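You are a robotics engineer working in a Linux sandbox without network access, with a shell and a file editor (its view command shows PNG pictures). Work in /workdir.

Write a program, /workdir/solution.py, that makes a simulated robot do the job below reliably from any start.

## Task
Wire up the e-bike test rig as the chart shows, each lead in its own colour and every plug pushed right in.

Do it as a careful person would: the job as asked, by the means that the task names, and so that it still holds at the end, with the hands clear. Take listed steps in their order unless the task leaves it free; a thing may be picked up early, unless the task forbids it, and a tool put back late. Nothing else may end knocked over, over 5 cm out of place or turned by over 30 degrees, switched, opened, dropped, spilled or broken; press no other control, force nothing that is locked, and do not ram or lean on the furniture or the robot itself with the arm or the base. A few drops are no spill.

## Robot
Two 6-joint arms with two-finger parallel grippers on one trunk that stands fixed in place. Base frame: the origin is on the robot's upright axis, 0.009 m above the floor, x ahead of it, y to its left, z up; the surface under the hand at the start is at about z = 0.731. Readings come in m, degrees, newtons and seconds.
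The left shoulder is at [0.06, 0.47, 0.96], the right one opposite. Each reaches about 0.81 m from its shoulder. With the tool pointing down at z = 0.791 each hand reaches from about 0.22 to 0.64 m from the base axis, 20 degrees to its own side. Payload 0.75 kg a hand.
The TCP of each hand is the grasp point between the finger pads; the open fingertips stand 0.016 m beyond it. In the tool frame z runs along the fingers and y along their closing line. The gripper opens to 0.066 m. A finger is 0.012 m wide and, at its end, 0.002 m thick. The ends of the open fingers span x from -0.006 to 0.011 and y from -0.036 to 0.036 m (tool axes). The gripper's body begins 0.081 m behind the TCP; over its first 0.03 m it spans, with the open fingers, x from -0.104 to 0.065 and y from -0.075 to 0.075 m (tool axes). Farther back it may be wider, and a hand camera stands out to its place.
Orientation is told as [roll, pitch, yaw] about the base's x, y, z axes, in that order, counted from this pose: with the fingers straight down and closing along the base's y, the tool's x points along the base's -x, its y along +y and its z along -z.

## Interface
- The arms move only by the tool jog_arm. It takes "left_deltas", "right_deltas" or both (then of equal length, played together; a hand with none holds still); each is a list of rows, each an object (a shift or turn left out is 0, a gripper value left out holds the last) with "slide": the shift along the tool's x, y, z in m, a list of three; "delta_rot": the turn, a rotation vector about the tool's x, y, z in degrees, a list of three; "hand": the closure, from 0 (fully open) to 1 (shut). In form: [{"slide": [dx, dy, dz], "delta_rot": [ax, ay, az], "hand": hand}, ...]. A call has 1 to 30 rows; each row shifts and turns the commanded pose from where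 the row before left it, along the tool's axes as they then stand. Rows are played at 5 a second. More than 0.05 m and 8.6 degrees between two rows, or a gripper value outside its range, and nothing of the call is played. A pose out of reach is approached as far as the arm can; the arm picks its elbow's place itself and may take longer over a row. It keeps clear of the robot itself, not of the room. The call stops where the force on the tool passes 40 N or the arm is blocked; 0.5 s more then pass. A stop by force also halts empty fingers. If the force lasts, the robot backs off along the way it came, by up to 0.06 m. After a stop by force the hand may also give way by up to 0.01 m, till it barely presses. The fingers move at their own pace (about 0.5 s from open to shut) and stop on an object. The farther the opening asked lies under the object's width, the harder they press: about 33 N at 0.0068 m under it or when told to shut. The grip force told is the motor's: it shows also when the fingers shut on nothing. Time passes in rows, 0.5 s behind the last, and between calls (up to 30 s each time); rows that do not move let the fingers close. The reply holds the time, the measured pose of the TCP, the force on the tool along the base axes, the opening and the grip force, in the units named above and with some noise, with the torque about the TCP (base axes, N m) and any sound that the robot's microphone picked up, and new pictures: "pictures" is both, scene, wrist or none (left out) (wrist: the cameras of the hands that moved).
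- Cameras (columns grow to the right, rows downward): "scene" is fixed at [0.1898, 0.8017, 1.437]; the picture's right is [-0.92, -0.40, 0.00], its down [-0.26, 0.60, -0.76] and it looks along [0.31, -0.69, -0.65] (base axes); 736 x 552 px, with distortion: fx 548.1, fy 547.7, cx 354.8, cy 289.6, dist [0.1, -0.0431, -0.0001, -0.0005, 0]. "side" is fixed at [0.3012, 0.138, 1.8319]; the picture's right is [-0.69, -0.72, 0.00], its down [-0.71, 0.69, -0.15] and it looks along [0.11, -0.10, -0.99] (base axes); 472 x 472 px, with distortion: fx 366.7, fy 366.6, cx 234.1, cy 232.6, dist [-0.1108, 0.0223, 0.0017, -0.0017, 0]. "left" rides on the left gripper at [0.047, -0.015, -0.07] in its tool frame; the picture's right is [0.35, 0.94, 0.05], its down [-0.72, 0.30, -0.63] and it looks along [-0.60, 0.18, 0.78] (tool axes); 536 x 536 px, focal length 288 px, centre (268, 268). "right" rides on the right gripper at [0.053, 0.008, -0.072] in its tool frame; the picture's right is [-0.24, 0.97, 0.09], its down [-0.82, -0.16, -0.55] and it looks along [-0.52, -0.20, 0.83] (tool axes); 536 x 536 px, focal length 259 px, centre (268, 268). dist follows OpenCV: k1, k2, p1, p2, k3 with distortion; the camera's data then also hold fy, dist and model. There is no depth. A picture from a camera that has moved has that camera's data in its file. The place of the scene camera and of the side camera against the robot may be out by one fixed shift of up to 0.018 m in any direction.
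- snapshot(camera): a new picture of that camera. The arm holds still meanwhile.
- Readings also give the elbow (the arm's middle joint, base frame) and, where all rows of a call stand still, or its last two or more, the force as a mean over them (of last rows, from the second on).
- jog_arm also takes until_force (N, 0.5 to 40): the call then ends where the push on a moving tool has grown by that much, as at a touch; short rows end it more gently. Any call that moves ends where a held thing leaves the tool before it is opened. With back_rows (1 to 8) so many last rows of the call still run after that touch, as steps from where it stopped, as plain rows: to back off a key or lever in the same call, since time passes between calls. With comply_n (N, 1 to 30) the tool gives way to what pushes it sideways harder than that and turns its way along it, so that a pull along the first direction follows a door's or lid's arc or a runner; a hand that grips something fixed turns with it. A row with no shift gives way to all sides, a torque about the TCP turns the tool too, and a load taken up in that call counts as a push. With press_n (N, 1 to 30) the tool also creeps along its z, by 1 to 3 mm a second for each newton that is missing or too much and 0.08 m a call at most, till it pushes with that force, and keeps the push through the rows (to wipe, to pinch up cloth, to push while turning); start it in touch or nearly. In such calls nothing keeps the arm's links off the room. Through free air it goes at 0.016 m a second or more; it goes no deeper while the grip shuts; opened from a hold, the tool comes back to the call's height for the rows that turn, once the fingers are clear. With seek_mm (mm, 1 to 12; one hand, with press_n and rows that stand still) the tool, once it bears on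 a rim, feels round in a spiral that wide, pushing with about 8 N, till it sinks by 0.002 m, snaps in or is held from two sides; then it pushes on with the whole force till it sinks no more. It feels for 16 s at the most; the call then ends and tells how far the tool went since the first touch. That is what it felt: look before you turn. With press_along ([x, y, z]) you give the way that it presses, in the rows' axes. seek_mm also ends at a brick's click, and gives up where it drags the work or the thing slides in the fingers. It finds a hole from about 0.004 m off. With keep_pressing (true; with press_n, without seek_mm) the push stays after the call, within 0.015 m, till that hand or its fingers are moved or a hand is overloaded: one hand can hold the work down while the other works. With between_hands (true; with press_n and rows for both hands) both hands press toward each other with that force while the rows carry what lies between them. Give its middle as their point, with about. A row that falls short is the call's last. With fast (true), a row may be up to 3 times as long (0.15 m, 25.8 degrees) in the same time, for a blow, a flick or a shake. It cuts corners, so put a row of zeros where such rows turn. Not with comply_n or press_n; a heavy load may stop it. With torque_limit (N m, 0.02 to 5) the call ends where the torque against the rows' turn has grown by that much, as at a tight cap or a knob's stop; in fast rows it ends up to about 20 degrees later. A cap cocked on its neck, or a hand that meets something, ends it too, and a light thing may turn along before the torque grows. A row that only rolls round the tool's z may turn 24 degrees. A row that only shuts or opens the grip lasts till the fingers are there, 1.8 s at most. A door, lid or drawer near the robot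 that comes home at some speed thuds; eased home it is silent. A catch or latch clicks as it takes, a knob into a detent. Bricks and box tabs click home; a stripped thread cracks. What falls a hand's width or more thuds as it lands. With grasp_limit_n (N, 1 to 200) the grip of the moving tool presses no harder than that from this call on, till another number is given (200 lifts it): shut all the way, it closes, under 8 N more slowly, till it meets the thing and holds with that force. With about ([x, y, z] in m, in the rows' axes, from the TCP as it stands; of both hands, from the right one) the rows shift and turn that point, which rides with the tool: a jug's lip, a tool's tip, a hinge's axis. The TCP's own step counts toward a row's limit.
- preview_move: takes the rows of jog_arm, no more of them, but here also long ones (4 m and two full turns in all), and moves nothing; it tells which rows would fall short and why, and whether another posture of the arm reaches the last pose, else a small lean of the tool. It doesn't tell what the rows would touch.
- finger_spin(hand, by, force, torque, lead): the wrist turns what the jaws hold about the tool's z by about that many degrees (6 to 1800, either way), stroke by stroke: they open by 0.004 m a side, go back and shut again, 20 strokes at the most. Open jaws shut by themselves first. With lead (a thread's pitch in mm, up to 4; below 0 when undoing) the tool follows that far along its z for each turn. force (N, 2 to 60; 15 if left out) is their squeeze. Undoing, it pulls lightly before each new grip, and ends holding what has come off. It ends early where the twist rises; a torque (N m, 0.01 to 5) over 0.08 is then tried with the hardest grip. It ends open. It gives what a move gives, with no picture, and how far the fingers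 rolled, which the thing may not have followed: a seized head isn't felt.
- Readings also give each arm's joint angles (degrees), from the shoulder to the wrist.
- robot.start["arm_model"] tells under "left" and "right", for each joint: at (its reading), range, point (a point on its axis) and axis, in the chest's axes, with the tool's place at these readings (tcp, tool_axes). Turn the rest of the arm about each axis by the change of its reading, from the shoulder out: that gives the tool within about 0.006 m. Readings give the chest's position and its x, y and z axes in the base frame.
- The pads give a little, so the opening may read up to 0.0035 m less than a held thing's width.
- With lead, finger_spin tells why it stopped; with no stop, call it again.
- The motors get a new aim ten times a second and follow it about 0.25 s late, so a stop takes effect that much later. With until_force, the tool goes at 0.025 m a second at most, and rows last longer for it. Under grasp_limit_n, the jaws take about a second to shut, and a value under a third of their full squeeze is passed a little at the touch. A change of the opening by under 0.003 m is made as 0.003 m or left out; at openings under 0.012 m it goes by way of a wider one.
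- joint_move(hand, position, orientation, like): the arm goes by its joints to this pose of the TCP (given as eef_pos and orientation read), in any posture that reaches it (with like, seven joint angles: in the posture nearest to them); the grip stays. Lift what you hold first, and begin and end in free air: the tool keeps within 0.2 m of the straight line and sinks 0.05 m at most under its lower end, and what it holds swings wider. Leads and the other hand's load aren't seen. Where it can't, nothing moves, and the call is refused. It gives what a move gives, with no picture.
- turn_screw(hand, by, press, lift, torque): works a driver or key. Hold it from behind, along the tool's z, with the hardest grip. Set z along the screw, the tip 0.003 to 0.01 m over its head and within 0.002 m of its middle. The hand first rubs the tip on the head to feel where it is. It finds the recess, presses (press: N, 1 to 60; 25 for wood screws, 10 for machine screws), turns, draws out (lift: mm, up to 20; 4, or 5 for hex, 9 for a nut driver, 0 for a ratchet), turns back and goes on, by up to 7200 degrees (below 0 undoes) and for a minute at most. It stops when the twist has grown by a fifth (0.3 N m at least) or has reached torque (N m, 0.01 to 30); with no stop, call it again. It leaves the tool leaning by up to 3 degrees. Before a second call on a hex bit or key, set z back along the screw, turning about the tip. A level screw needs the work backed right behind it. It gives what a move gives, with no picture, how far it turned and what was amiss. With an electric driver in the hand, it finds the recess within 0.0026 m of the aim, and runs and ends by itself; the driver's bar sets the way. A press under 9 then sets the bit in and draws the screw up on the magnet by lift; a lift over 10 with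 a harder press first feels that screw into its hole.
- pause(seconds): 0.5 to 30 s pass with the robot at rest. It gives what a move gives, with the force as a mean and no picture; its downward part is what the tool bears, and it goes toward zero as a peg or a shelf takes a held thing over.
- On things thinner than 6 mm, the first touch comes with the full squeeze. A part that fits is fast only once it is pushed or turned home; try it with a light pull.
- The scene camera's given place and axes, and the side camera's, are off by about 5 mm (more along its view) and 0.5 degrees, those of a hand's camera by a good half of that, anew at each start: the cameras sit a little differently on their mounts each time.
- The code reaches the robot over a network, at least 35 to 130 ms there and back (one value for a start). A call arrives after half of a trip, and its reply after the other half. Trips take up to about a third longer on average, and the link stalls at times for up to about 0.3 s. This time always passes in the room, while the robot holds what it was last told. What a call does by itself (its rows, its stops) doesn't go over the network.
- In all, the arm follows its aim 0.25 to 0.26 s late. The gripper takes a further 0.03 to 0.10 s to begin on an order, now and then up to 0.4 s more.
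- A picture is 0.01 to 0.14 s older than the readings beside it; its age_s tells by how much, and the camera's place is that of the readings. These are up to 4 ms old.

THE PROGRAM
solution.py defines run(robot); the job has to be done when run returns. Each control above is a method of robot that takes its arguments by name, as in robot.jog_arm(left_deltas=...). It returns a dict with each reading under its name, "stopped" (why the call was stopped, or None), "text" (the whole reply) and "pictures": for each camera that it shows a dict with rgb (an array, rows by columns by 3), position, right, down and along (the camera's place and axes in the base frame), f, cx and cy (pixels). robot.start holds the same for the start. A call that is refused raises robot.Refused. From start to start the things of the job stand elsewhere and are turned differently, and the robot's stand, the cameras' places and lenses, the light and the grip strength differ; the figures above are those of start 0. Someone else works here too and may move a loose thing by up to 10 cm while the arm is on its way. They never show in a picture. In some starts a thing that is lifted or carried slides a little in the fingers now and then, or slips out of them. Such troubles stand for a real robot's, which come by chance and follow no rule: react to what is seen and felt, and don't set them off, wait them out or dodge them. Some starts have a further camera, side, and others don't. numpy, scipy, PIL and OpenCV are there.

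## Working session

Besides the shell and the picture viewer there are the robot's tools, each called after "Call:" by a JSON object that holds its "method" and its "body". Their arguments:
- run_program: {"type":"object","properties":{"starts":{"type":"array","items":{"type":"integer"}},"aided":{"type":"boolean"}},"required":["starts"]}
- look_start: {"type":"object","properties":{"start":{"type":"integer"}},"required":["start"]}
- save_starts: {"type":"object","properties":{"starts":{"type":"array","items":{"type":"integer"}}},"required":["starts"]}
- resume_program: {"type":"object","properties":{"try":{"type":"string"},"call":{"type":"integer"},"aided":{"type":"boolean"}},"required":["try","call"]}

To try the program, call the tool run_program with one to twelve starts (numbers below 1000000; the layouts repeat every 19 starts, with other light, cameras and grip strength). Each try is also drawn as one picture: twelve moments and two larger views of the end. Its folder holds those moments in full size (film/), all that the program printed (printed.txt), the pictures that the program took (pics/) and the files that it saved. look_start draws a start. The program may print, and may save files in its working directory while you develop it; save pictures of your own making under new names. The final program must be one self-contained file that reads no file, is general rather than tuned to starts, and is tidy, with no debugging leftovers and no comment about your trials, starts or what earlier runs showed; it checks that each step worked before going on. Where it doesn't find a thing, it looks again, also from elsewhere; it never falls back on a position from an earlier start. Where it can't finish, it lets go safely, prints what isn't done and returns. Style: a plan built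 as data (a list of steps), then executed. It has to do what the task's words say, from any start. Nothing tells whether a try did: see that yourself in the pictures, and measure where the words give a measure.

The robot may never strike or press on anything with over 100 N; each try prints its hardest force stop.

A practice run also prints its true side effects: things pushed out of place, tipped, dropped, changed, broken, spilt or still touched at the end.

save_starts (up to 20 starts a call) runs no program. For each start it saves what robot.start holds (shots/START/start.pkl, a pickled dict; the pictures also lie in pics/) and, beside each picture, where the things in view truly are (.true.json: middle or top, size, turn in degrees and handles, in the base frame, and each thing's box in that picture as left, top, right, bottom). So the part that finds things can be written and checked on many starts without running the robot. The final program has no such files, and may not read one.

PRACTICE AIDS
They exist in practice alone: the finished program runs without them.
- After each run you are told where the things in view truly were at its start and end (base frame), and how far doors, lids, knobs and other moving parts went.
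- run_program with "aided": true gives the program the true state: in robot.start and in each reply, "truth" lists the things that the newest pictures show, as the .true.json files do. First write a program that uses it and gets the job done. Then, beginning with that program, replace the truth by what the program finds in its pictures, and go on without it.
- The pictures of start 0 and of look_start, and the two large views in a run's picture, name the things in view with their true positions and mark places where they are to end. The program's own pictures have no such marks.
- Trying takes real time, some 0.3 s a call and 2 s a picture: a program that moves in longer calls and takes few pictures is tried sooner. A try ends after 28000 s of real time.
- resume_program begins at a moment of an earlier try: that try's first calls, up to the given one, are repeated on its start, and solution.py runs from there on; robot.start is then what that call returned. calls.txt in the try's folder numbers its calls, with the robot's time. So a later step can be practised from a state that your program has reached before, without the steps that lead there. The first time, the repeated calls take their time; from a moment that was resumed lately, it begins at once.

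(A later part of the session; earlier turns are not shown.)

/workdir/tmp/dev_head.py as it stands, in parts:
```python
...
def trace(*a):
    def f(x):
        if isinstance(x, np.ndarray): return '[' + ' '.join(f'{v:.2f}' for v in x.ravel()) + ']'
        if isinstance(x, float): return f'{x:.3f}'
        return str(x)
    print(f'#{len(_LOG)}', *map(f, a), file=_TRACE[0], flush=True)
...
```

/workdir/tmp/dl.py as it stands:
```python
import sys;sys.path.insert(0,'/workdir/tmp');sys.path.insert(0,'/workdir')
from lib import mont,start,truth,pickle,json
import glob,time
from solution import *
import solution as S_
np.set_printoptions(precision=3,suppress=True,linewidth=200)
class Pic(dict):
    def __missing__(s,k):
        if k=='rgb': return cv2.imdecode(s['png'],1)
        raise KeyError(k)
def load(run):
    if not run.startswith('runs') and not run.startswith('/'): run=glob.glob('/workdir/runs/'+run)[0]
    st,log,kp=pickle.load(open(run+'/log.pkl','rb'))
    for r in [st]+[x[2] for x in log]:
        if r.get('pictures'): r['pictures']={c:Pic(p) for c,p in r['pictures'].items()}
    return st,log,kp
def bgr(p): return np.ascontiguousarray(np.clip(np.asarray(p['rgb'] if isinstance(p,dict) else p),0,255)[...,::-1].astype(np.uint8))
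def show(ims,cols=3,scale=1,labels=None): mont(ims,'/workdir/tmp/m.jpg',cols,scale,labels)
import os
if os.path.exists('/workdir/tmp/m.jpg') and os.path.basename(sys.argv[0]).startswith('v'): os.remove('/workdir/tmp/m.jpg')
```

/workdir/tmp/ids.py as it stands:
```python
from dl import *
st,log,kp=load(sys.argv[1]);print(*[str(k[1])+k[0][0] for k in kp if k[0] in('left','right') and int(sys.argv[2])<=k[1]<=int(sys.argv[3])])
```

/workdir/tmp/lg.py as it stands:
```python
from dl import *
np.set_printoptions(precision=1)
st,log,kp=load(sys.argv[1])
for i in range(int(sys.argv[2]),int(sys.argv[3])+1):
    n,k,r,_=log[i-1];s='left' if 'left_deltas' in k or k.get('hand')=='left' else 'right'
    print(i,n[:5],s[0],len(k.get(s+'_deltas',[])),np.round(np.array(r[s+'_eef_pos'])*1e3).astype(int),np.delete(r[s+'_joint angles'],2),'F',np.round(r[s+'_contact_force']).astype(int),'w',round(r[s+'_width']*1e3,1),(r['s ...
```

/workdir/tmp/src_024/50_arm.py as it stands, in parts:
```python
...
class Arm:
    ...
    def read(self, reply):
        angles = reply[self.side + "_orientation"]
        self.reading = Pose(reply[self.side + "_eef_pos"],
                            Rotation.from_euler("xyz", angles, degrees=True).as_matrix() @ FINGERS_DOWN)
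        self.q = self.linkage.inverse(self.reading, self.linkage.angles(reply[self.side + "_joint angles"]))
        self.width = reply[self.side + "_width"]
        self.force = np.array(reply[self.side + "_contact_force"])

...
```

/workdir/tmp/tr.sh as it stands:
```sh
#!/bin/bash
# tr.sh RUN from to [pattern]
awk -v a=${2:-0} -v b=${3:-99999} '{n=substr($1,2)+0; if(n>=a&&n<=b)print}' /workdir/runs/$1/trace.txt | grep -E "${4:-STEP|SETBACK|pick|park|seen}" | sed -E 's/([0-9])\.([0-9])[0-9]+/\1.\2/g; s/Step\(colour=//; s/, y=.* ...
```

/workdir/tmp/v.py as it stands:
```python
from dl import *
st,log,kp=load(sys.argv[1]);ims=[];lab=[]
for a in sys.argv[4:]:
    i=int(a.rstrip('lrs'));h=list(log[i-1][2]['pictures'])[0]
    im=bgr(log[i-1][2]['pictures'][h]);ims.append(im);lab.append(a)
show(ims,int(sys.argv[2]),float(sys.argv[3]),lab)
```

View /workdir/tmp/m.jpg

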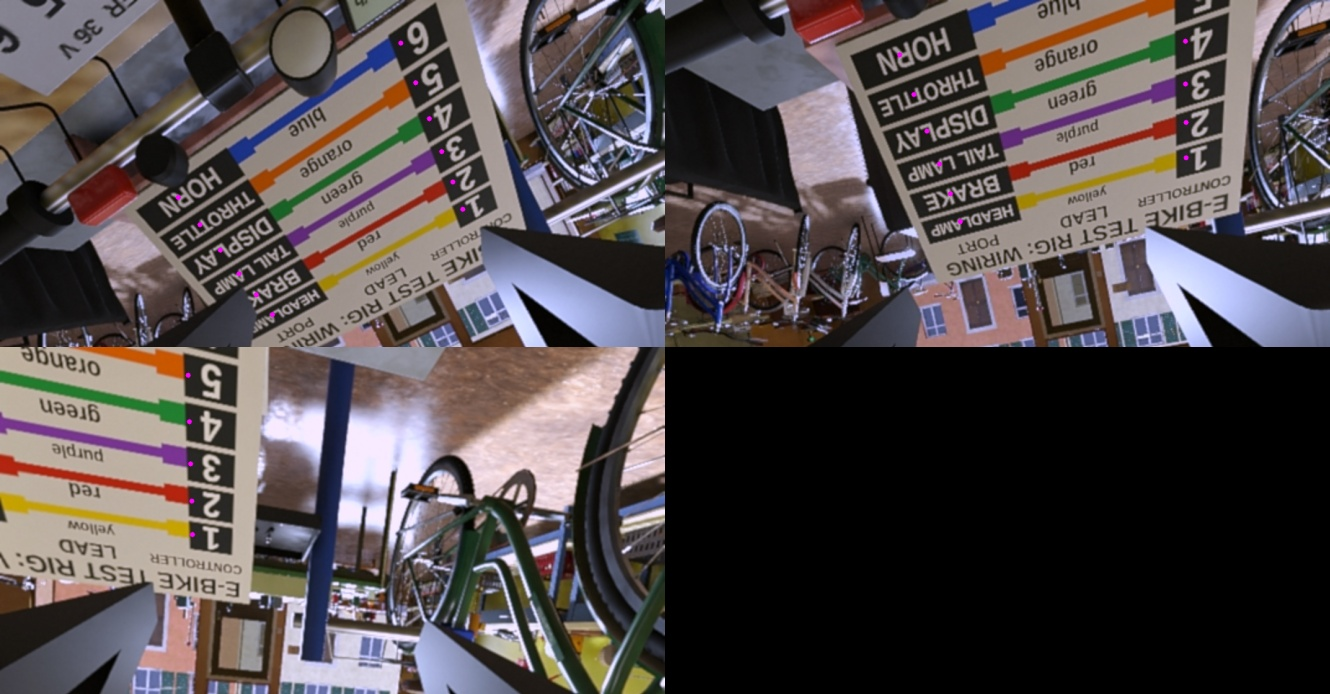

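```bash
cd /workdir/tmp; ./tr.sh 025_start12 0 515 "STEP|SETBACK|pick|park|retilt|!!|order" 190 50; python3 ids.py 025_start12 15 24;  python3 ids.py 025_start12 440 565
```

```text
#20 order ('yellow', 'orange', 'purple', 'blue', 'green', 'red') (('yellow', 'blue'), np.float64(1.0)) (('orange', 'purple'), np.float64(2.9)) (('orange', 'red'), np.float64(1.1)) (('purple'
#20 STEP 'yellow', 'controller 1'
#21 pick 4.9 right [-78.6 24.1 -30.8] 78.0 [31.0 0.0 -3.0] True [42.3 35.6 90.3 -146.0 -31.1 -55.7]
#50 STEP 'yellow', 'HEADLAMP'
#52 pick 0.2 left [-136.3 88.0 -30.0] 56.0 [25.0 0.0 -3.0] True [-64.6 56.4 49.1 24.2 86.9 60.0]
#87 STEP 'orange', 'THROTTLE'
#89 pick 2.0 right [-174.0 -29.8 -29.9] 83.8 [25.0 0.0 -3.0] True [46.9 23.0 111.3 -147.9 -27.6 -57.0]
#123 STEP 'orange', 'controller 5'
#124 pick 1.9 right [-236.7 -47.4 -30.5] 96.5 [25.0 0.0 -3.0] True [49.6 18.4 119.8 39.7 28.7 106.0]
#157 STEP 'purple', 'controller 3'
#159 pick 2.2 right [-157.9 58.6 -30.9] 71.0 [31.0 0.0 -3.0] True [54.9 31.9 97.9 20.5 21.3 152.4]
#191 STEP 'purple', 'TAIL LAMP'
#199 pick 3.2 right [-137.8 -271.4 -29.9] -67.6 [25.0 0.0 -3.0] True [46.2 23.2 111.7 -23.0 60.7 -46.4]
#235 STEP 'blue', 'HORN'
#237 pick 11.7 left [-119.8 381.3 -33.0] 80.7 [25.0 0.0 -3.0] False [-36.9 27.6 105.0 28.1 61.2 51.2]
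#246 park 6.5 [-140.0 -60.0 -28.5] -60.7 [-56.3 45.7 70.3 160.3 -42.8 19.1]
#261 pick 0.3 right [-139.1 -57.5 -29.1] -61.2 [25.0 0.0 -3.0] True [61.2 51.4 57.6 -17.4 87.0 -49.6]
#296 STEP 'blue', 'controller 6'
#299 pick 2.1 right [-180.9 158.5 -31.3] 87.4 [31.0 0.0 -3.0] True [58.5 46.5 69.3 23.6 37.9 141.1]
#337 STEP 'green', 'controller 4'
#339 pick 3.7 left [-224.2 404.8 -33.4] 86.7 [31.0 0.0 -3.0] True [-45.2 19.0 123.5 29.4 61.2 33.9]
#347 retilt 7.5 [-90.5 55.0 -18.2] 0.0 32.0
#385 STEP 'green', 'DISPLAY'
#386 pick 0.7 left [-238.9 255.9 -32.4] 99.1 [25.0 0.0 -3.0] True [-56.7 31.2 97.8 13.8 74.1 22.9]
#419 STEP 'red', 'BRAKE'
#421 pick 9.1 right [-159.7 -287.0 -30.5] -94.6 [25.0 0.0 -3.0] False [41.8 25.7 107.1 -14.4 68.5 -30.3]
#429 park 3.8 [-110.0 30.0 -28.5] 43.9 [55.7 33.6 91.6 -10.2 31.7 -154.7]
#440 pick 8.4 left [-133.4 -10.3 -31.4] 53.0 [19.0 -18.0 -3.0] True [-69.9 63.2 35.6 27.8 76.8 53.3]
#483 STEP 'red', 'controller 2'
#486 pick 13.3 right [-111.1 -60.9 -29.6] -116.8 [12.0 0.0 2.0] True [48.4 56.7 44.3 0.3 91.1 -10.6]
#494 SETBACK the plug does not lie right in the fingers
#497 !! 723.7 stopped in row 9 (right hand): the arm was blocked; the commanded pose is now the measured one
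#500 STEP 'red', 'controller 2'
#502 pick 17.4 right [-79.0 -62.7 -28.0] -118.3 [0.0 9.0 2.0] True [48.1 48.3 60.4 -6.9 70.4 -6.4]
#509 SETBACK the plug does not lie right in the fingers
#512 !! 747.6 stopped in row 6 (right hand): the arm was blocked; the commanded pose is now the measured one
#515 STEP 'red', 'controller 2'
15r 16r 17r 19l 20l 21l 23r
440r 442l 449l 450l 452l 460l 464l 468l 472l 476l 480l 483l 484l 486r 487r 494r 502r 503r 509r 518r 520l 522r 524l 526r 528l 530r 532l 534r 536l 538r 539r 540r 554r 555r 561r
```

```bash
cd /workdir/tmp; python3 ids.py 025_start12 419 440; python3 v.py 025_start12 3 0.85 15r 421r 440r 486r 487r 494r 503r 509r 540r 2>&1 | tail -2
```

```text
419l 421r 422r 428r 438l 440r
```

View /workdir/tmp/m.jpg

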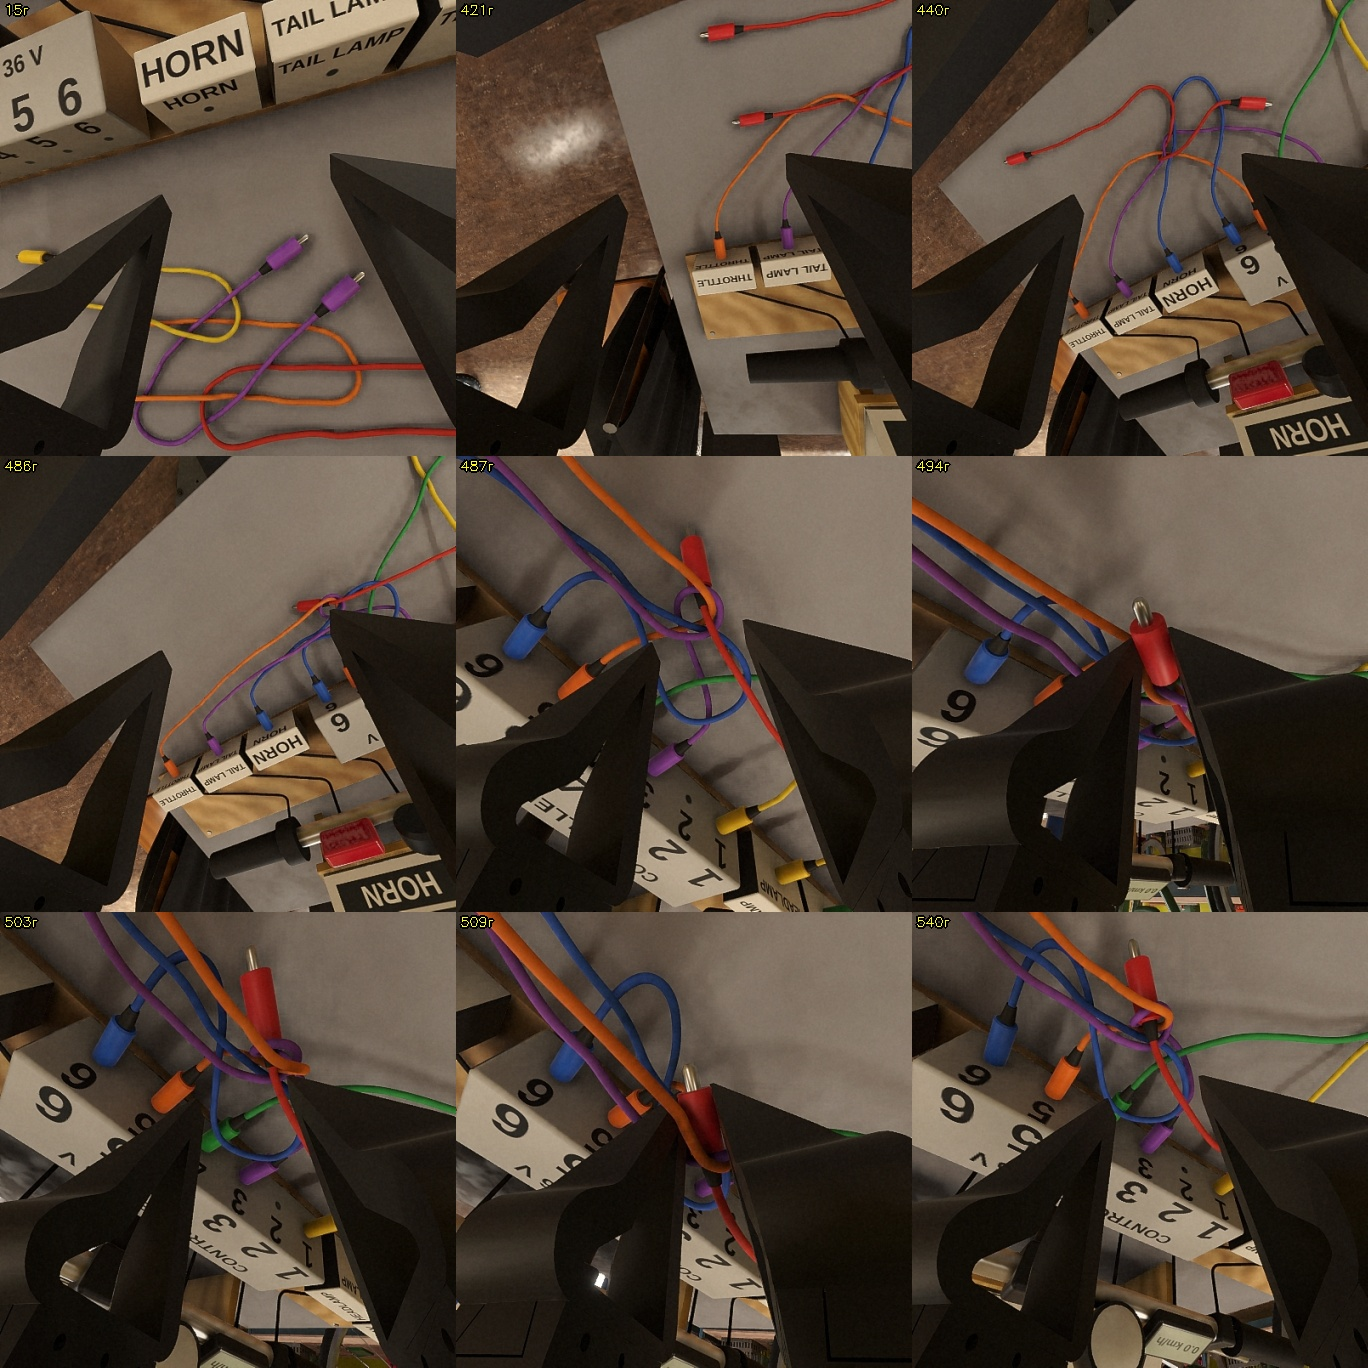

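```bash
cd /workdir/tmp; cat > t39.py <<'E'
import re,glob,sys
for run in sorted(glob.glob('/workdir/runs/'+sys.argv[1])):
    o=[];last=None
    for l in open(run+'/trace.txt'):
        m=re.match(r"#(\d+) STEP Step\(colour='(\w+)', socket='(\w)",l)
        if m and m.groups()[1:]!=last:
            last=m.groups()[1:]; o.append(' '+m.group(2)[0].upper()+('c' if m.group(3)=='c' else 'p'))
        elif ' SETBACK ' in l:
            t=l.split('SETBACK ')[1]
            o.append('!'+('F' if 'force' in t else 'B' if 'blocked' in t else 'R' if 'reach' in t else 'G' if 'get the' in t or 'hold no' in t else 'L' if 'lie right' in t else 'I' if 'right in' in t else 'M' if 'go into' in t else 'D' if 'hangs' in t else 'N' if 'found' in t else 'W' if 'where' in t else '?')+l.split()[0][1:])
        elif ' park ' in l: o.append('+')
        elif ' retilt ' in l: o.append('~')
        elif ' !! ' in l and 'limit at' in l: o.append('*')
    print(run.split('/')[-1],''.join(o)[:int(sys.argv[2]) if len(sys.argv)>2 else 200])
E
python3 t39.py '015*'; python3 t39.py '02[045]*'; cat t35.py
```

```text
015_start0  Bp+ Bc Yc!G131+!M298+ Yp!W346!W348!W352!W354 Pc++!L384+!W410!W434!W458 Pp!L469+ Rp+!M699+ Rc!L760+ Gc Gp Oc Op+ Yp!W1022!W1023!W1024!W1025 Pc!L1031 Yp!W1076!W1077!W1078!W1079
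015_start13  Bp!W22!W26!W30!W34 Bc+ Yc Yp!W159!W198!N220!W280 Op Oc!L362+ Pc!I448 Pp Rp!W510!W512!W514!W516 Rc Gp!W551!W558!W559!W560 Gc+ Bp!M736+!?783!I831 Yp!B853+!L869+!L884+ Op Rp!W931!W932!W933!W934 Gp!W936!
015_start3  Pc+ Pp!I128 Bp+!L212+!I311 Bc Yc+!L386+!I434 Yp+ Gc Gp!N582!N601!N620!N639 Op Oc Rp++ Rc!L816*!W821!W822!W823 Gp!?835+
015_start4  Yc Yp!M233+ Pc+!L455+ Pp!L654+ Bp Bc Rp Rc Op+ Oc Gc*!F973 Gp!M1098+!I1193 Yp Rp Gp!R1221!R1223!R1225!R1227
020_start0  Bp!I55 Bc Yc Yp Pc Pp Rp!R320+ Rc!R384+*!M488!W509 Gc Gp Op!G664+ Oc
020_start20  Bp Bc Yc!I143 Yp Pc+ Pp!W251!W253!W254!W255!W256 Rp Rc Op!W332!B342!W355!R364!W372 Oc+ Gc Gp Pp!W522!W523!W524!W525!W526 Op!W527!W528!W529!W530!W531 Yc Pp!W558!W559!W560!W561!W562 Op!W563!W564!W565!W
020_start38  Bp Bc Yc Yp Pc!I253 Pp Rc Rp Gc Gp Oc Op Pc
020_start7  Yc++ Yp Pc Pp Bp+ Bc Op+ Oc!L377!R387+ Rp+ Rc Gc*!F549 Gp
024_start20  Bp++++!R92+!I143 Bc Yc!I246!I271 Yp Pc+ Pp~~!R459 Rp Rc!M601!W617+ Op++ Oc!I784 Gc Gp Bp
024_start38  Bp Bc Yc Yp Pc Pp Op Oc Rp!B333!B351+~~!D399 Rc!L447+ Gc Gp
024_start8  Pc++!G73!G89+!W131!W149!W167 Pp!M281+ Bp~~ Bc Yc Yp Gc Gp Op Oc!I722 Rp+ Rc!W811!W825!W839!W853!W867 Pc+ Rc!W941!W955!W969!W983!W997!W1018!W1032!W1046!W1060!W1074
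024_start9  Pc++ Pp Bp Bc Yc~~ Yp!W293+*!F317!R328 Gc Gp Rp+!W475 Rc Op+ Oc
025_start11  Op Oc Bp+ Bc Yc Yp Gc+!I376!I400!?401!R413!N428 Gp!N443!N458!N473!N488!N503 Rp!N518!N533!N548!N563!N578 Rc!N593!N608!N623!N638!N653 Pc!N668!N683!N698!N713!N728 Pp!N743!N758!N773!N788!N803 Op!R810!R81
025_start12  Yc Yp Op Oc Pc Pp Bp+ Bc Gc~ Gp Rp+ Rc!L494!L509!R528!G545!L561!R580!L609!W618!G628~!R657 Op Oc Rc!R720!G739!G758*!F782!I837
025_start14 
025_start8  Yc~!L47+ Yp Op Oc~!G190* Pc+!G255!G267+ Pp+~ Bp~!G414 Bc Gc Gp Rp!G578+ Rc
from dl import *
CH=dict(yellow=(0,2),red=(1,0),purple=(2,4),green=(3,1),orange=(4,5),blue=(5,3))
seen=set()
for d in sorted(glob.glob('/workdir/runs/0[12]*'))[::-1]:
    n=int(d.split('start')[-1])%19
    if n in seen or int(d.split('/')[-1][:3]) not in(15,16,19,20,24): continue
    try: st,log,kp=load(d)
    except: continue
    ks=[k[1] for k in kp if k[0]=='state']
    if not ks: continue
    P=distinct([Plug(*p) for k in kp if k[0]=='loose' and k[1]<=min(ks) for p in kp[k]])
    ends={c:[p for p in P if p.colour==c][:2] for c in CH}
    if not all(ends.values()): continue
    seen.add(n)
    steps={c:lead_steps(c,[(CONTROLLER_Y[a],''),(BLOCK_Y[b],'')],ends[c]) for c,(a,b) in CH.items()}
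    B={(a,b):burial(steps[a][0],steps[b][0],ends[b]) for a,b in permutations(CH,2)};H={k:v+2*ends[k[1]][0].middle[0] for k,v in B.items()}
    o=min(permutations(CH),key=lambda o:sum(H[p] for p in combinations(o,2)));o0=sorted(CH,key=lambda c:-np.mean([p.middle[0] for p in ends[c]]))
    f=lambda o:''.join(c[0] for c in o)+' '+' '.join(f'{a[0]}{b[0]}{B[a,b]:.1f}' for a,b in combinations(o,2) if B[a,b]>.3)
    print(n,'old',f(o0),'| new',f(o),'|',*[f"{c[0]}({ends[c][0].middle[0]*100:.0f},{ends[c][0].middle[1]*100:.0f},{ends[c][0].heading/DEG:.0f}){len(ends[c])}" for c in o])
```

```bash
cd /workdir/tmp; ./tr.sh 025_start8 0 600 "STEP|SETBACK|pick|park|retilt|grasp|limit" 120 90 | sed -E 's/ \[[-0-9. ]*\]$//' | head -70
```

```text
#26 STEP 'yellow', 'controller 1'
#28 pick 7.6 left [-62.4 72.4 -30.4] 127.5 [12.0 -9.0 2.0] True
#34 grasp 2.0 24.0 11.3
#36 retilt 2.7 [-87.9 145.4 -17.9] 28.6 25.0
#46 grasp -3.0 18.0 11.1
#47 SETBACK the plug does not lie right in the fingers
#50 park 2.9 [-110.0 270.0 -28.5] 106.2
#57 STEP 'yellow', 'controller 1'
#58 pick 0.7 left [-113.2 282.2 -29.1] 104.5 [25.0 0.0 -3.0] True
#64 grasp -3.0 24.0 11.3
#93 STEP 'yellow', 'HEADLAMP'
#94 pick 0.9 left [-49.5 153.8 -31.7] 35.5 [25.0 0.0 -3.0] True
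#100 grasp -3.0 24.0 11.1
#129 STEP 'orange', 'THROTTLE'
#130 pick 5.4 right [-224.1 -19.8 -31.2] 121.4 [25.0 -9.0 -3.0] True
#137 grasp -3.0 24.0 11.1
#168 STEP 'orange', 'controller 5'
#170 pick 9.2 left [-222.0 -127.2 -27.5] 91.8 [0.0 0.0 2.0] True
#176 grasp 2.0 24.0 11.1
#178 retilt 5.9 [-149.0 -134.8 -17.9] 0.0 25.0
#190 grasp -3.0 18.0 0.0
#190 SETBACK the fingers did not get the lead
#192 STEP 'orange', 'controller 5'
#195 pick 12.2 right [-100.4 -138.0 -27.6] 53.0 [37.0 0.0 -3.0] True
#201 grasp -5.5 20.0 11.1
#225 !! 328.6 stopped in row 1 (right hand): the force on the tool passed its limit at 40 N (the readings are from after
#229 STEP 'purple', 'controller 3'
#231 pick 19.7 right [-30.6 -259.7 -29.3] -87.8 [12.0 20.0 -3.0] False
#237 grasp -3.0 24.0 11.3
#239 park 9.3 [-200.0 -210.0 -28.5] -127.6
#247 pick 6.2 left [-202.7 -209.8 -29.3] -137.3 [25.0 9.0 -3.0] True
#255 grasp -3.0 24.0 0.0
#255 SETBACK the fingers did not get the lead
#257 STEP 'purple', 'controller 3'
#260 pick 8.1 left [-202.2 -210.4 -28.8] -139.3 [25.0 18.0 -3.0] True
#267 grasp -3.0 24.0 0.0
#267 SETBACK the fingers did not get the lead
#269 STEP 'purple', 'controller 3'
#272 pick 21.7 left [-199.8 -213.2 -29.4] -140.5 [25.0 20.0 -40.0] False
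#279 grasp -37.5 18.0 3.0
#281 park 3.5 [-50.0 -135.0 -28.5] -37.1
#289 pick 0.4 left [-44.6 -144.4 -31.4] -40.0 [31.0 0.0 -3.0] True
#295 grasp -3.0 24.0 11.1
#323 STEP 'purple', 'TAIL LAMP'
#325 pick 8.3 left [-106.2 -198.7 -32.5] -88.1 [35.0 0.0 -3.0] False
#332 grasp -3.0 24.0 11.6
#334 park 2.2 [-185.0 -225.0 -28.5] -86.4
#343 pick 6.1 right [-182.0 -220.2 -29.6] -130.6 [12.0 0.0 2.0] True
#349 grasp 2.0 24.0 11.3
#351 retilt 5.0 [-87.9 -190.4 -17.9] -28.6 25.0
#361 grasp -3.0 18.0 11.6
#392 STEP 'blue', 'HORN'
#394 pick 14.5 left [-50.2 382.2 -30.3] 115.9 [12.0 -9.0 2.0] True
#401 grasp 4.5 24.0 11.3
#403 retilt 11.7 [-89.2 -179.7 -18.2] -28.6 32.0
#414 grasp -3.0 18.0 0.0
#414 SETBACK the fingers did not get the lead
#416 STEP 'blue', 'HORN'
#425 pick 1.3 right [-101.7 -169.6 -32.9] -51.0 [25.0 9.0 -3.0] True
#432 grasp -3.0 24.0 11.6
#457 STEP 'blue', 'controller 6'
#461 pick 1.0 left [-173.8 192.8 -29.7] 96.8 [25.0 0.0 -3.0] True
#467 grasp -3.0 24.0 11.1
#497 STEP 'green', 'controller 4'
#498 pick 0.4 left [-194.0 284.8 -31.4] 69.4 [25.0 0.0 -3.0] True
#504 grasp -3.0 24.0 11.1
#534 STEP 'green', 'DISPLAY'
#535 pick 0.9 left [-237.0 258.5 -30.6] 98.3 [19.0 0.0 -3.0] True
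#541 grasp -3.0 24.0 11.1
#567 STEP 'red', 'BRAKE'
```

```bash
cd /workdir/tmp; ./tr.sh 025_start8 176 191 "lower|held" 130 20; ./tr.sh 025_start8 247 256 "lower|held|cal" 130 20;  ./tr.sh 025_start8 401 415 "lower|held" 130 20; ./tr.sh 025_start8 567 580 "lower|pick|grasp" 130 20; python3 v.py 025_start8 4 0.62 47l 177l 195r 248l 261l 273l 402l 426r 2>&1 | tail -1
```

```text
#177 held 0.6 [-2.3 -0.2 10.2] [57.1 0.0 -3.5] tip [-222.0 -125.8 31.2] [57.1 3.6] w 11.1
#180 lower [0.7 -1.0 6.4 -0.0 -0.1 0.1] [-3.3 5.6 3.1]
#181 lower [1.7 -1.6 3.6 -0.5 -0.4 0.0] [1.4 -1.3 2.9]
#182 lower [1.8 -1.4 2.1 -0.3 -0.3 0.0] [-0.7 2.2 6.4]
#183 lower [2.5 -1.1 0.2 -0.2 -0.4 0.1] [-1.6 4.2 7.5]
#186 lower [1.2 -1.8 7.0 -0.5 -0.3 -0.0] [3.1 -5.7 -1.3]
#187 lower [1.0 -1.9 6.6 -0.4 -0.3 -0.2] [-3.2 4.9 7.7]
#188 lower [2.1 -4.3 6.6 -0.8 -0.4 -0.2] [-5.2 7.5 8.1]
#189 lower [2.3 -4.8 6.4 -0.8 -0.7 -0.1] [-1.0 0.5 10.0]
#247 cal right 33 [-0.3 -0.1 0.2 -0.0 0.0 0.0] 0.1
#249 cal left 0 [0.0 0.0 0.0 0.0 0.0 0.0] 0.0
#251 lower [6.7 -5.7 13.5 -1.3 -0.7 0.1] [0.0 0.2 2.2]
#252 lower [7.1 -5.7 12.8 -1.3 -0.6 0.2] [-5.3 9.2 6.6]
#253 lower [7.4 -6.3 12.8 -1.4 -0.5 0.2] [-4.7 9.0 8.6]
#254 lower [10.3 -9.6 13.1 -2.5 -1.0 0.7] [4.7 -6.0 9.3]
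#402 held 0.7 [2.3 -0.7 11.5] [56.2 0.2 11.0] tip [-56.7 389.5 35.2] [51.5 0.4] w 11.3
#405 lower [1.8 0.6 6.6 0.1 0.0 0.0] [-3.7 6.4 2.8]
#406 lower [1.9 0.5 2.7 0.0 0.0 -0.0] [-4.4 6.8 2.9]
#407 lower [3.0 -0.5 1.9 -0.2 -0.2 0.0] [-4.2 6.5 6.3]
#408 lower [3.6 -1.1 1.6 -0.2 -0.3 -0.0] [-3.8 6.7 6.5]
#411 lower [4.2 0.3 6.2 -0.2 0.0 0.0] [5.9 -9.9 -2.5]
#412 lower [4.2 1.3 1.2 0.1 -0.2 0.1] [-2.9 6.0 1.5]
#413 lower [4.1 1.4 0.3 0.1 -0.2 0.2] [-1.9 3.4 2.1]
#574 pick 10.6 right [-267.5 -370.0 -30.7] -85.9 [25.0 0.0 -3.0] False [56.3 26.6 105.0 -20.5 66.0 -33.6]
#577 lower [4.8 0.0 8.5 -0.1 -0.3 0.0] [-0.2 -3.6 12.1]
#578 grasp -3.0 20.0 0.0
IndexError: list index out of range
```

View /workdir/tmp/m.jpg

```text
The path /workdir/tmp/m.jpg does not exist. Please provide a valid path.
```

```bash
cd /workdir/tmp; for r in "34 48" "170 196" "247 280" "401 427" "572 590"; do python3 ids.py 025_start8 $r; done; python3 lg.py 025_start8 249 256;python3 lg.py 025_start8 575 578; ./tr.sh 025_start8 247 280 "loose|lower" 200 20
```

```text
35l 47l
170l 171l 177l 195r 196r
247r 249l 260r 262l 272r 274l 280l
402l 419r 421l 423r 425l 427r
572l 573l 574r 575r 582r 583r 589r
249 jog_a l 8 [394 -60 815] [51.2 59.6 42.7 23.2 67.  91.4] F [-7  8  1] w 35.9 
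250 jog_a l 5 [372 -84 766] [54.3 66.3 38.8 23.3 63.4 93. ] F [-3  6  2] w 24.0 
251 jog_a l 3 [378 -86 759] [53.9 67.4 38.2 23.7 61.9 92.3] F [0 0 2] w 24.0 
252 jog_a l 2 [378 -86 758] [53.9 67.6 37.9 23.8 62.  92.3] F [-5  9  7] w 24.0 
253 jog_a l 2 [378 -86 758] [53.8 67.8 37.6 23.9 62.  92.3] F [-5  9  9] w 24.0 
254 jog_a l 4 [381 -90 759] [53.7 68.  37.3 24.4 61.  92. ] F [ 5 -6  9] w 23.5 
255 jog_a l 2 [376 -87 751] [54.  68.3 38.  24.1 61.  91.6] F [ 2 -1  2] w 0.0 
256 jog_a l 2 [379 -91 758] [54.  69.  35.5 24.  62.4 91.9] F [-6  7  2] w 0.0 
575 jog_a r 10 [ 312 -208  819] [ 56.3  26.9 104.9 -20.6  66.2 -33.7] F [0 0 1] w 35.9 
576 jog_a r 5 [ 316 -235  768] [ 53.4  31.1 110.8 -23.3  55.8 -31.7] F [0 1 1] w 20.0 
577 jog_a r 3 [ 322 -234  759] [ 52.9  33.  109.9 -24.3  54.8 -31.2] F [ 0 -4 12] w 19.7 
578 jog_a r 2 [ 323 -233  760] [ 53.   32.8 109.8 -24.4  54.4 -30.9] F [ 0 -2 10] w 0.0 
#247 loose purple(-203,-210,-29.3,-137,0,99%) purple(-81,-237,-31.6,-72,0,99%)
#249 loose purple(-203,-211,-29.6,-138,-0,100%)
#251 lower [6.7 -5.7 13.5 -1.3 -0.7 0.1] [0.0 0.2 2.2]
#252 lower [7.1 -5.7 12.8 -1.3 -0.6 0.2] [-5.3 9.2 6.6]
#253 lower [7.4 -6.3 12.8 -1.4 -0.5 0.2] [-4.7 9.0 8.6]
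#254 lower [10.3 -9.6 13.1 -2.5 -1.0 0.7] [4.7 -6.0 9.3]
#260 loose purple(-202,-210,-28.9,-139,-0,100%) purple(-80,-237,-32.3,-71,0,99%) red(-281,-370,-30.5,-82,-0,58%) red(-268,-370,-29.2,-86,-0,58%)
#262 loose purple(-203,-212,-29.0,-140,-0,100%)
#264 lower [5.4 -5.3 13.4 -1.0 -0.5 0.3] [-4.3 6.3 4.4]
#265 lower [6.8 -6.9 13.6 -1.6 -0.6 0.6] [-2.5 5.7 6.1]
#266 lower [7.6 -8.2 13.5 -1.8 -0.7 0.7] [-3.9 6.2 8.8]
#272 loose purple(-200,-213,-29.4,-141,-0,100%) purple(-80,-237,-32.7,-72,0,94%) red(-268,-370,-29.5,-86,-0,58%) red(-281,-370,-30.4,-82,-0,58%)
#274 loose purple(-200,-214,-30.1,-141,-0,90%)
#276 lower [3.5 -0.6 5.5 -0.0 -0.1 -0.0] [-5.1 4.7 2.6]
#277 lower [3.5 -0.6 1.7 -0.0 -0.1 0.0] [-4.3 5.4 2.5]
#278 lower [3.9 -1.1 1.4 -0.0 -0.1 -0.0] [-5.2 6.3 4.6]
```

```bash
cd /workdir/tmp; python3 v.py 025_start8 4 0.66 47l 177l 195r 196r 249l 274l 427r 575r 2>&1 | tail -1
```

```text
(no output)
```

View /workdir/tmp/m.jpg

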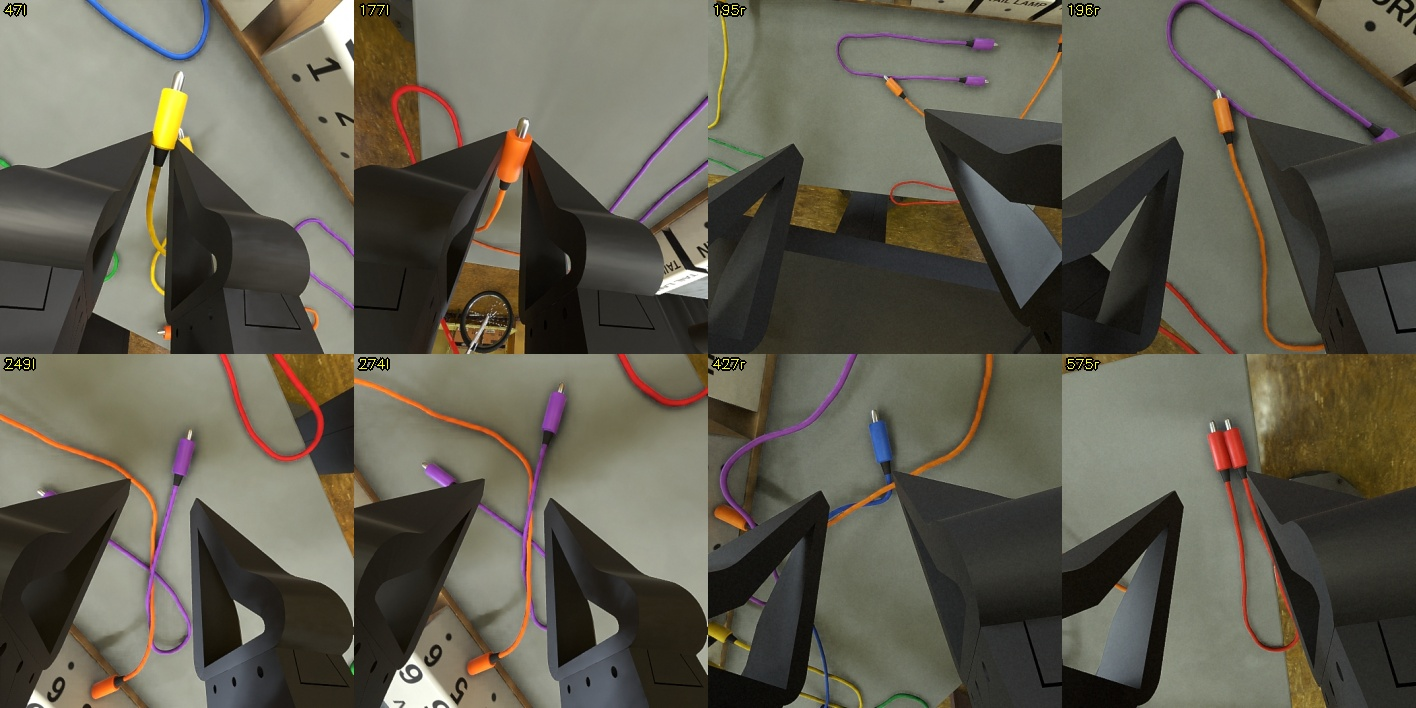

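```bash
cd /workdir/tmp; ./tr.sh 025_start8 249 276 "slack" 130 20; python3 - <<'E'
import re,glob,numpy as np
rows=[]
for run in sorted(glob.glob('/workdir/runs/02[045]*')):
    L=open(run+'/trace.txt').read().split('\n'); head=None; ms=None; low=[]
    for l in L:
        if ' pick ' in l: head=float(l.split(']')[1].split()[0])
        m=re.match(r'#(\d+) slack (\w+).*miss \[(.*)\]',l)
        if m: ms=np.array(m.group(3).split(),float); low=[]
        m=re.match(r'#(\d+) lower \[(.*?)\]',l)
        if m: low.append(np.array(m.group(2).split(),float))
        m=re.match(r'#(\d+) grasp (\S+) (\S+) (\S+)',l)
        if m and low and head is not None:
            n=np.array([-np.sin(np.radians(head)),np.cos(np.radians(head)),0])
            rows.append((run[-10:],int(m.group(1)),ms[:3]@n,low[0][:3]@n,low[-1][:3]@n,low[-1][2],float(m.group(2)),float(m.group(4)))); head=None
a=np.array([r[2:] for r in rows]); print(len(a)); print(np.percentile(np.abs(a[:,:4]),[50,80,90,95,99],axis=0).round(1))
for r in rows:
    if abs(r[2])>3.5 or r[5]>6: print(r[0],r[1],np.round(r[2:],1))
E
```

```text
#249 slack left lead [0.0 -1.9 1.3 -0.2 -0.9 -0.3] way -+---- miss [2.3 -2.6 -0.6 -0.2 -0.4 -0.6]
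#250 slack left lead [0.1 -1.9 1.8 -0.4 -1.3 0.6] way 0+00-0 miss [1.4 -3.3 2.6 -0.2 -0.2 -0.2]
#258 slack left lead [0.0 -4.7 3.0 -0.1 -1.7 0.5] way 0--++- miss [-0.6 -1.3 -5.6 0.5 0.6 -0.3]
#259 slack left lead [0.1 -1.7 -0.3 0.1 0.6 0.2] way +-++++ miss [0.5 0.7 -3.9 -0.1 0.4 0.2]
#260 slack right lead [-0.3 -0.1 -1.0 0.2 0.1 0.1] way ++-+++ miss [-3.3 1.7 0.7 -0.0 0.1 0.6]
#261 slack right lead [0.1 -1.0 0.0 -0.2 -0.3 0.2] way --+--- miss [-0.7 -0.6 1.1 0.1 0.2 -0.0]
#262 slack left lead [0.1 -1.2 0.3 -0.3 -0.7 -0.0] way -+---- miss [1.1 -2.9 6.7 -0.5 -0.5 -0.4]
#263 slack left lead [-0.0 -1.6 1.4 -0.5 -1.0 0.6] way 0+00-0 miss [3.7 -2.2 2.3 -0.3 -0.3 0.2]
#270 slack left lead [0.0 -3.2 0.7 0.3 0.0 -0.2] way 0-0++- miss [-0.5 -1.0 1.5 -0.2 0.2 -0.2]
#271 slack left lead [0.4 -1.6 0.1 0.0 0.4 0.7] way +-++++ miss [2.5 -0.3 2.7 0.3 -0.7 0.1]
#272 slack right lead [-0.1 -0.3 -0.7 0.1 -0.1 0.3] way ++-+++ miss [-0.0 0.2 -0.1 -0.0 0.2 0.3]
#273 slack right lead [0.2 -1.1 -0.1 -0.0 0.0 -0.0] way --+--- miss [0.3 -1.4 -1.0 -0.2 -0.1 -0.3]
#274 slack left lead [0.1 -1.1 0.0 -0.0 0.1 0.4] way -+-+-+ miss [-3.5 2.1 0.8 0.5 0.7 -0.4]
#275 slack left lead [-0.1 -1.5 0.9 -0.5 1.0 0.9] way 0+00+0 miss [3.1 0.0 0.4 0.0 0.1 0.3]
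194
[[ 1.7  1.1  1.2  1.4]
 [ 3.   2.4  2.3  2.3]
 [ 3.8  3.1  3.4  2.7]
 [ 4.2  4.5  4.2  3.7]
 [ 5.3  7.7  9.1 10.9]]
020_start0 398 [-4.4  0.6 -3.7  0.9 -3.  11.1]
020_start0 664 [ 2.7 -6.8 -6.8  9.8 -3.   0. ]
20_start20 107 [-3.9 -1.9  0.7 -1.9 -3.  11.2]
20_start20 264 [-4.  -0.4  1.3 -1.1 -3.  11.2]
20_start38 99 [ 3.5  3.1 -0.6 -1.  -3.  11.5]
20_start38 137 [ 4.1  1.9  1.4 -2.  -3.  11.5]
20_start38 177 [-3.8 -0.5  1.4  0.5  2.  11.5]
20_start38 531 [ 3.5  0.2  1.4 -2.2 -5.5 11.2]
24_start20 66 [ 4.2  1.7  1.  -2.5 -3.  11.2]
24_start20 473 [-4.7  0.   2.1  1.  -3.  11.2]
24_start20 505 [-4.  -0.9  0.3 -0.9 -3.  11.2]
24_start20 722 [ 3.7  0.7 -0.1 -0.5 -3.  11.2]
24_start20 755 [-4.  -3.1 -3.3  1.3 -3.  11.1]
24_start38 139 [ 3.6  2.3  1.9 -1.7 -0.5 11.5]
24_start38 349 [-0.9  1.8  1.8  6.6 -0.5 11.2]
24_start38 500 [ 4.4  1.8  1.3 -1.6 -3.  11.5]
024_start8 634 [-3.9 -4.1 -3.4  1.  -3.  11.1]
024_start9 145 [-3.9 -0.9 -2.3 -0.9 -3.  11.2]
024_start9 456 [ 7.6  5.3  4.7  0.8 -3.  11.2]
25_start11 33 [ 4.  -0.3 -2.1 -1.4 -3.  11.3]
25_start11 74 [ 5.2  1.2 -0.4 -1.6 -3.  11.3]
25_start11 299 [-4.9 -3.9 -2.8 -0.9 -5.5 11.6]
25_start12 244 [ 4.1  2.1  1.5  0.7 -3.  11.2]
25_start12 345 [ 4.7  8.3  8.1  2.4 -3.  11.5]
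25_start12 628 [ 7.5  6.   9.  10.8  2.   0. ]
25_start12 780 [-2.6 -1.7 -0.1  7.1 -5.5 13.8]
25_start12 797 [ 0.5 -0.1  1.2  9.5 -5.5 12.2]
025_start8 137 [ 4.5  1.7 -0.4 -1.8 -3.  11.1]
025_start8 255 [ 3.4  8.8 14.1 13.1 -3.   0. ]
025_start8 267 [ 4.1  7.6 11.2 13.6 -3.   0. ]
025_start8 578 [-1.3  4.8  4.8  8.5 -3.   0. ]
```

```bash
cd /workdir/tmp; cat flex.py; cat full.py; cat dev_head.py dev_tail.py | head -70
```

```text
_push=push
def push(cell,arm,*a):
    play=cell.play;n=[0]
    def p(arm,rows,**k):
        n[0]+=1;look=n[0]>7 and n[0]%4==0
        r=play(arm,rows,look,**k)
        if look: cell.view(arm,r,learn=False);keep('flex',(arm.tool.p,arm.tool.R,arm.q,arm.rig.R,arm.force,tuple(arm.held),a[1]))
        return r
    cell.play=p;keep('flex0',(arm.tool.p,arm.tool.R,arm.q,arm.rig.R,arm.force,tuple(arm.held),a[1]))
    try: return _push(cell,arm,*a)
    finally: del cell.play

_co=carry_out
def carry_out(cell,step,*a):
    save_state(cell);return _co(cell,step,*a)

import pickle as _pickle, time as _time
MMDEG = np.array([1e3, 1e3, 1e3, 57.3, 57.3, 57.3])
_LOG = []
_TRACE = [None]
_T0 = _time.time()
def trace(*a):
    def f(x):
        if isinstance(x, np.ndarray): return '[' + ' '.join(f'{v:.2f}' for v in x.ravel()) + ']'
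        if isinstance(x, float): return f'{x:.3f}'
        return str(x)
    print(f'#{len(_LOG)}', *map(f, a), file=_TRACE[0], flush=True)
def _strip(r):
    return {k: ({c: {a: b for a, b in p.items() if a != 'rgb'} | {'png': cv2.imencode('.png', p['rgb'], [cv2.IMWRITE_PNG_COMPRESSION, 1])[1]} for c, p in v.items()} if k == 'pictures' else v) for k, v in r.items()}
_KEEP = {}
def keep(name, value):
    _KEEP[name, len(_LOG)] = value
class _Rec:
    def __init__(s, robot):
        s._r = robot; s.start = robot.start; s.Refused = robot.Refused
    def __getattr__(s, n):
        def call(**k):
            r = getattr(s._r, n)(**k)
            _LOG.append((n, k, _strip(r), _time.time() - _T0))
            ex = [l for l in r['text'].split('\n') if not l.startswith(('time', 'left_', 'right_', 'chest', 'left joints', 'right joints', 'taken', 'stops so far'))]
            if ex: trace('!!', r.get('time'), *ex)
            return r
        return call
def save_state(cell, **more):
    d = {a.side: dict(rig=(a.rig.p, a.rig.R), seat=(a.seat.p, a.seat.R), command=(a.command.p, a.command.R), zeros=a.zeros, sag=a.sag, spread=a.spread, way=a.way, astray=a.astray, slack=dict(a.slack.__dict__), palette=dict(a.palette.__dict__)) for a in cell.arms}
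    keep('state', _pickle.dumps((d, (dict(cell.filled), dict(cell.hints)), {k: tuple(v) if isinstance(v, tuple) else v for k, v in more.items()})))
def load_state(robot, blob):
    d, filled, more = _pickle.loads(blob)
    robot.start = dict(robot.start); robot.start['pictures'] = {s: dict(position=[0, 0, 0], right=X, down=Y, along=Z) for s in ('left', 'right')}
    cell = Cell(robot); cell.filled, cell.hints = filled
    for a in cell.arms:
        for k, v in d[a.side].items():
            if k in ('slack', 'palette'): getattr(a, k).__dict__.update(v)
            else: setattr(a, k, Pose(*v) if isinstance(v, tuple) else v)
    cell.marks = controller_marks() + socket_marks() + [m for n, y in zip(PORT_NAMES, BLOCK_Y) for m in label_marks(n, y, 2)]
    return cell, more

_run = run
def run(robot):
    _TRACE[0] = open('trace.txt', 'w')
    try:
        _run(_Rec(robot))
    finally:
        _pickle.dump((_strip(robot.start), _LOG, _KEEP), open('log.pkl', 'wb'))
        print('real', round(_time.time() - _T0), 'cpu', round(_time.process_time()), 'pics', sum(len(x[2].get('pictures') or {}) for x in _LOG))
```

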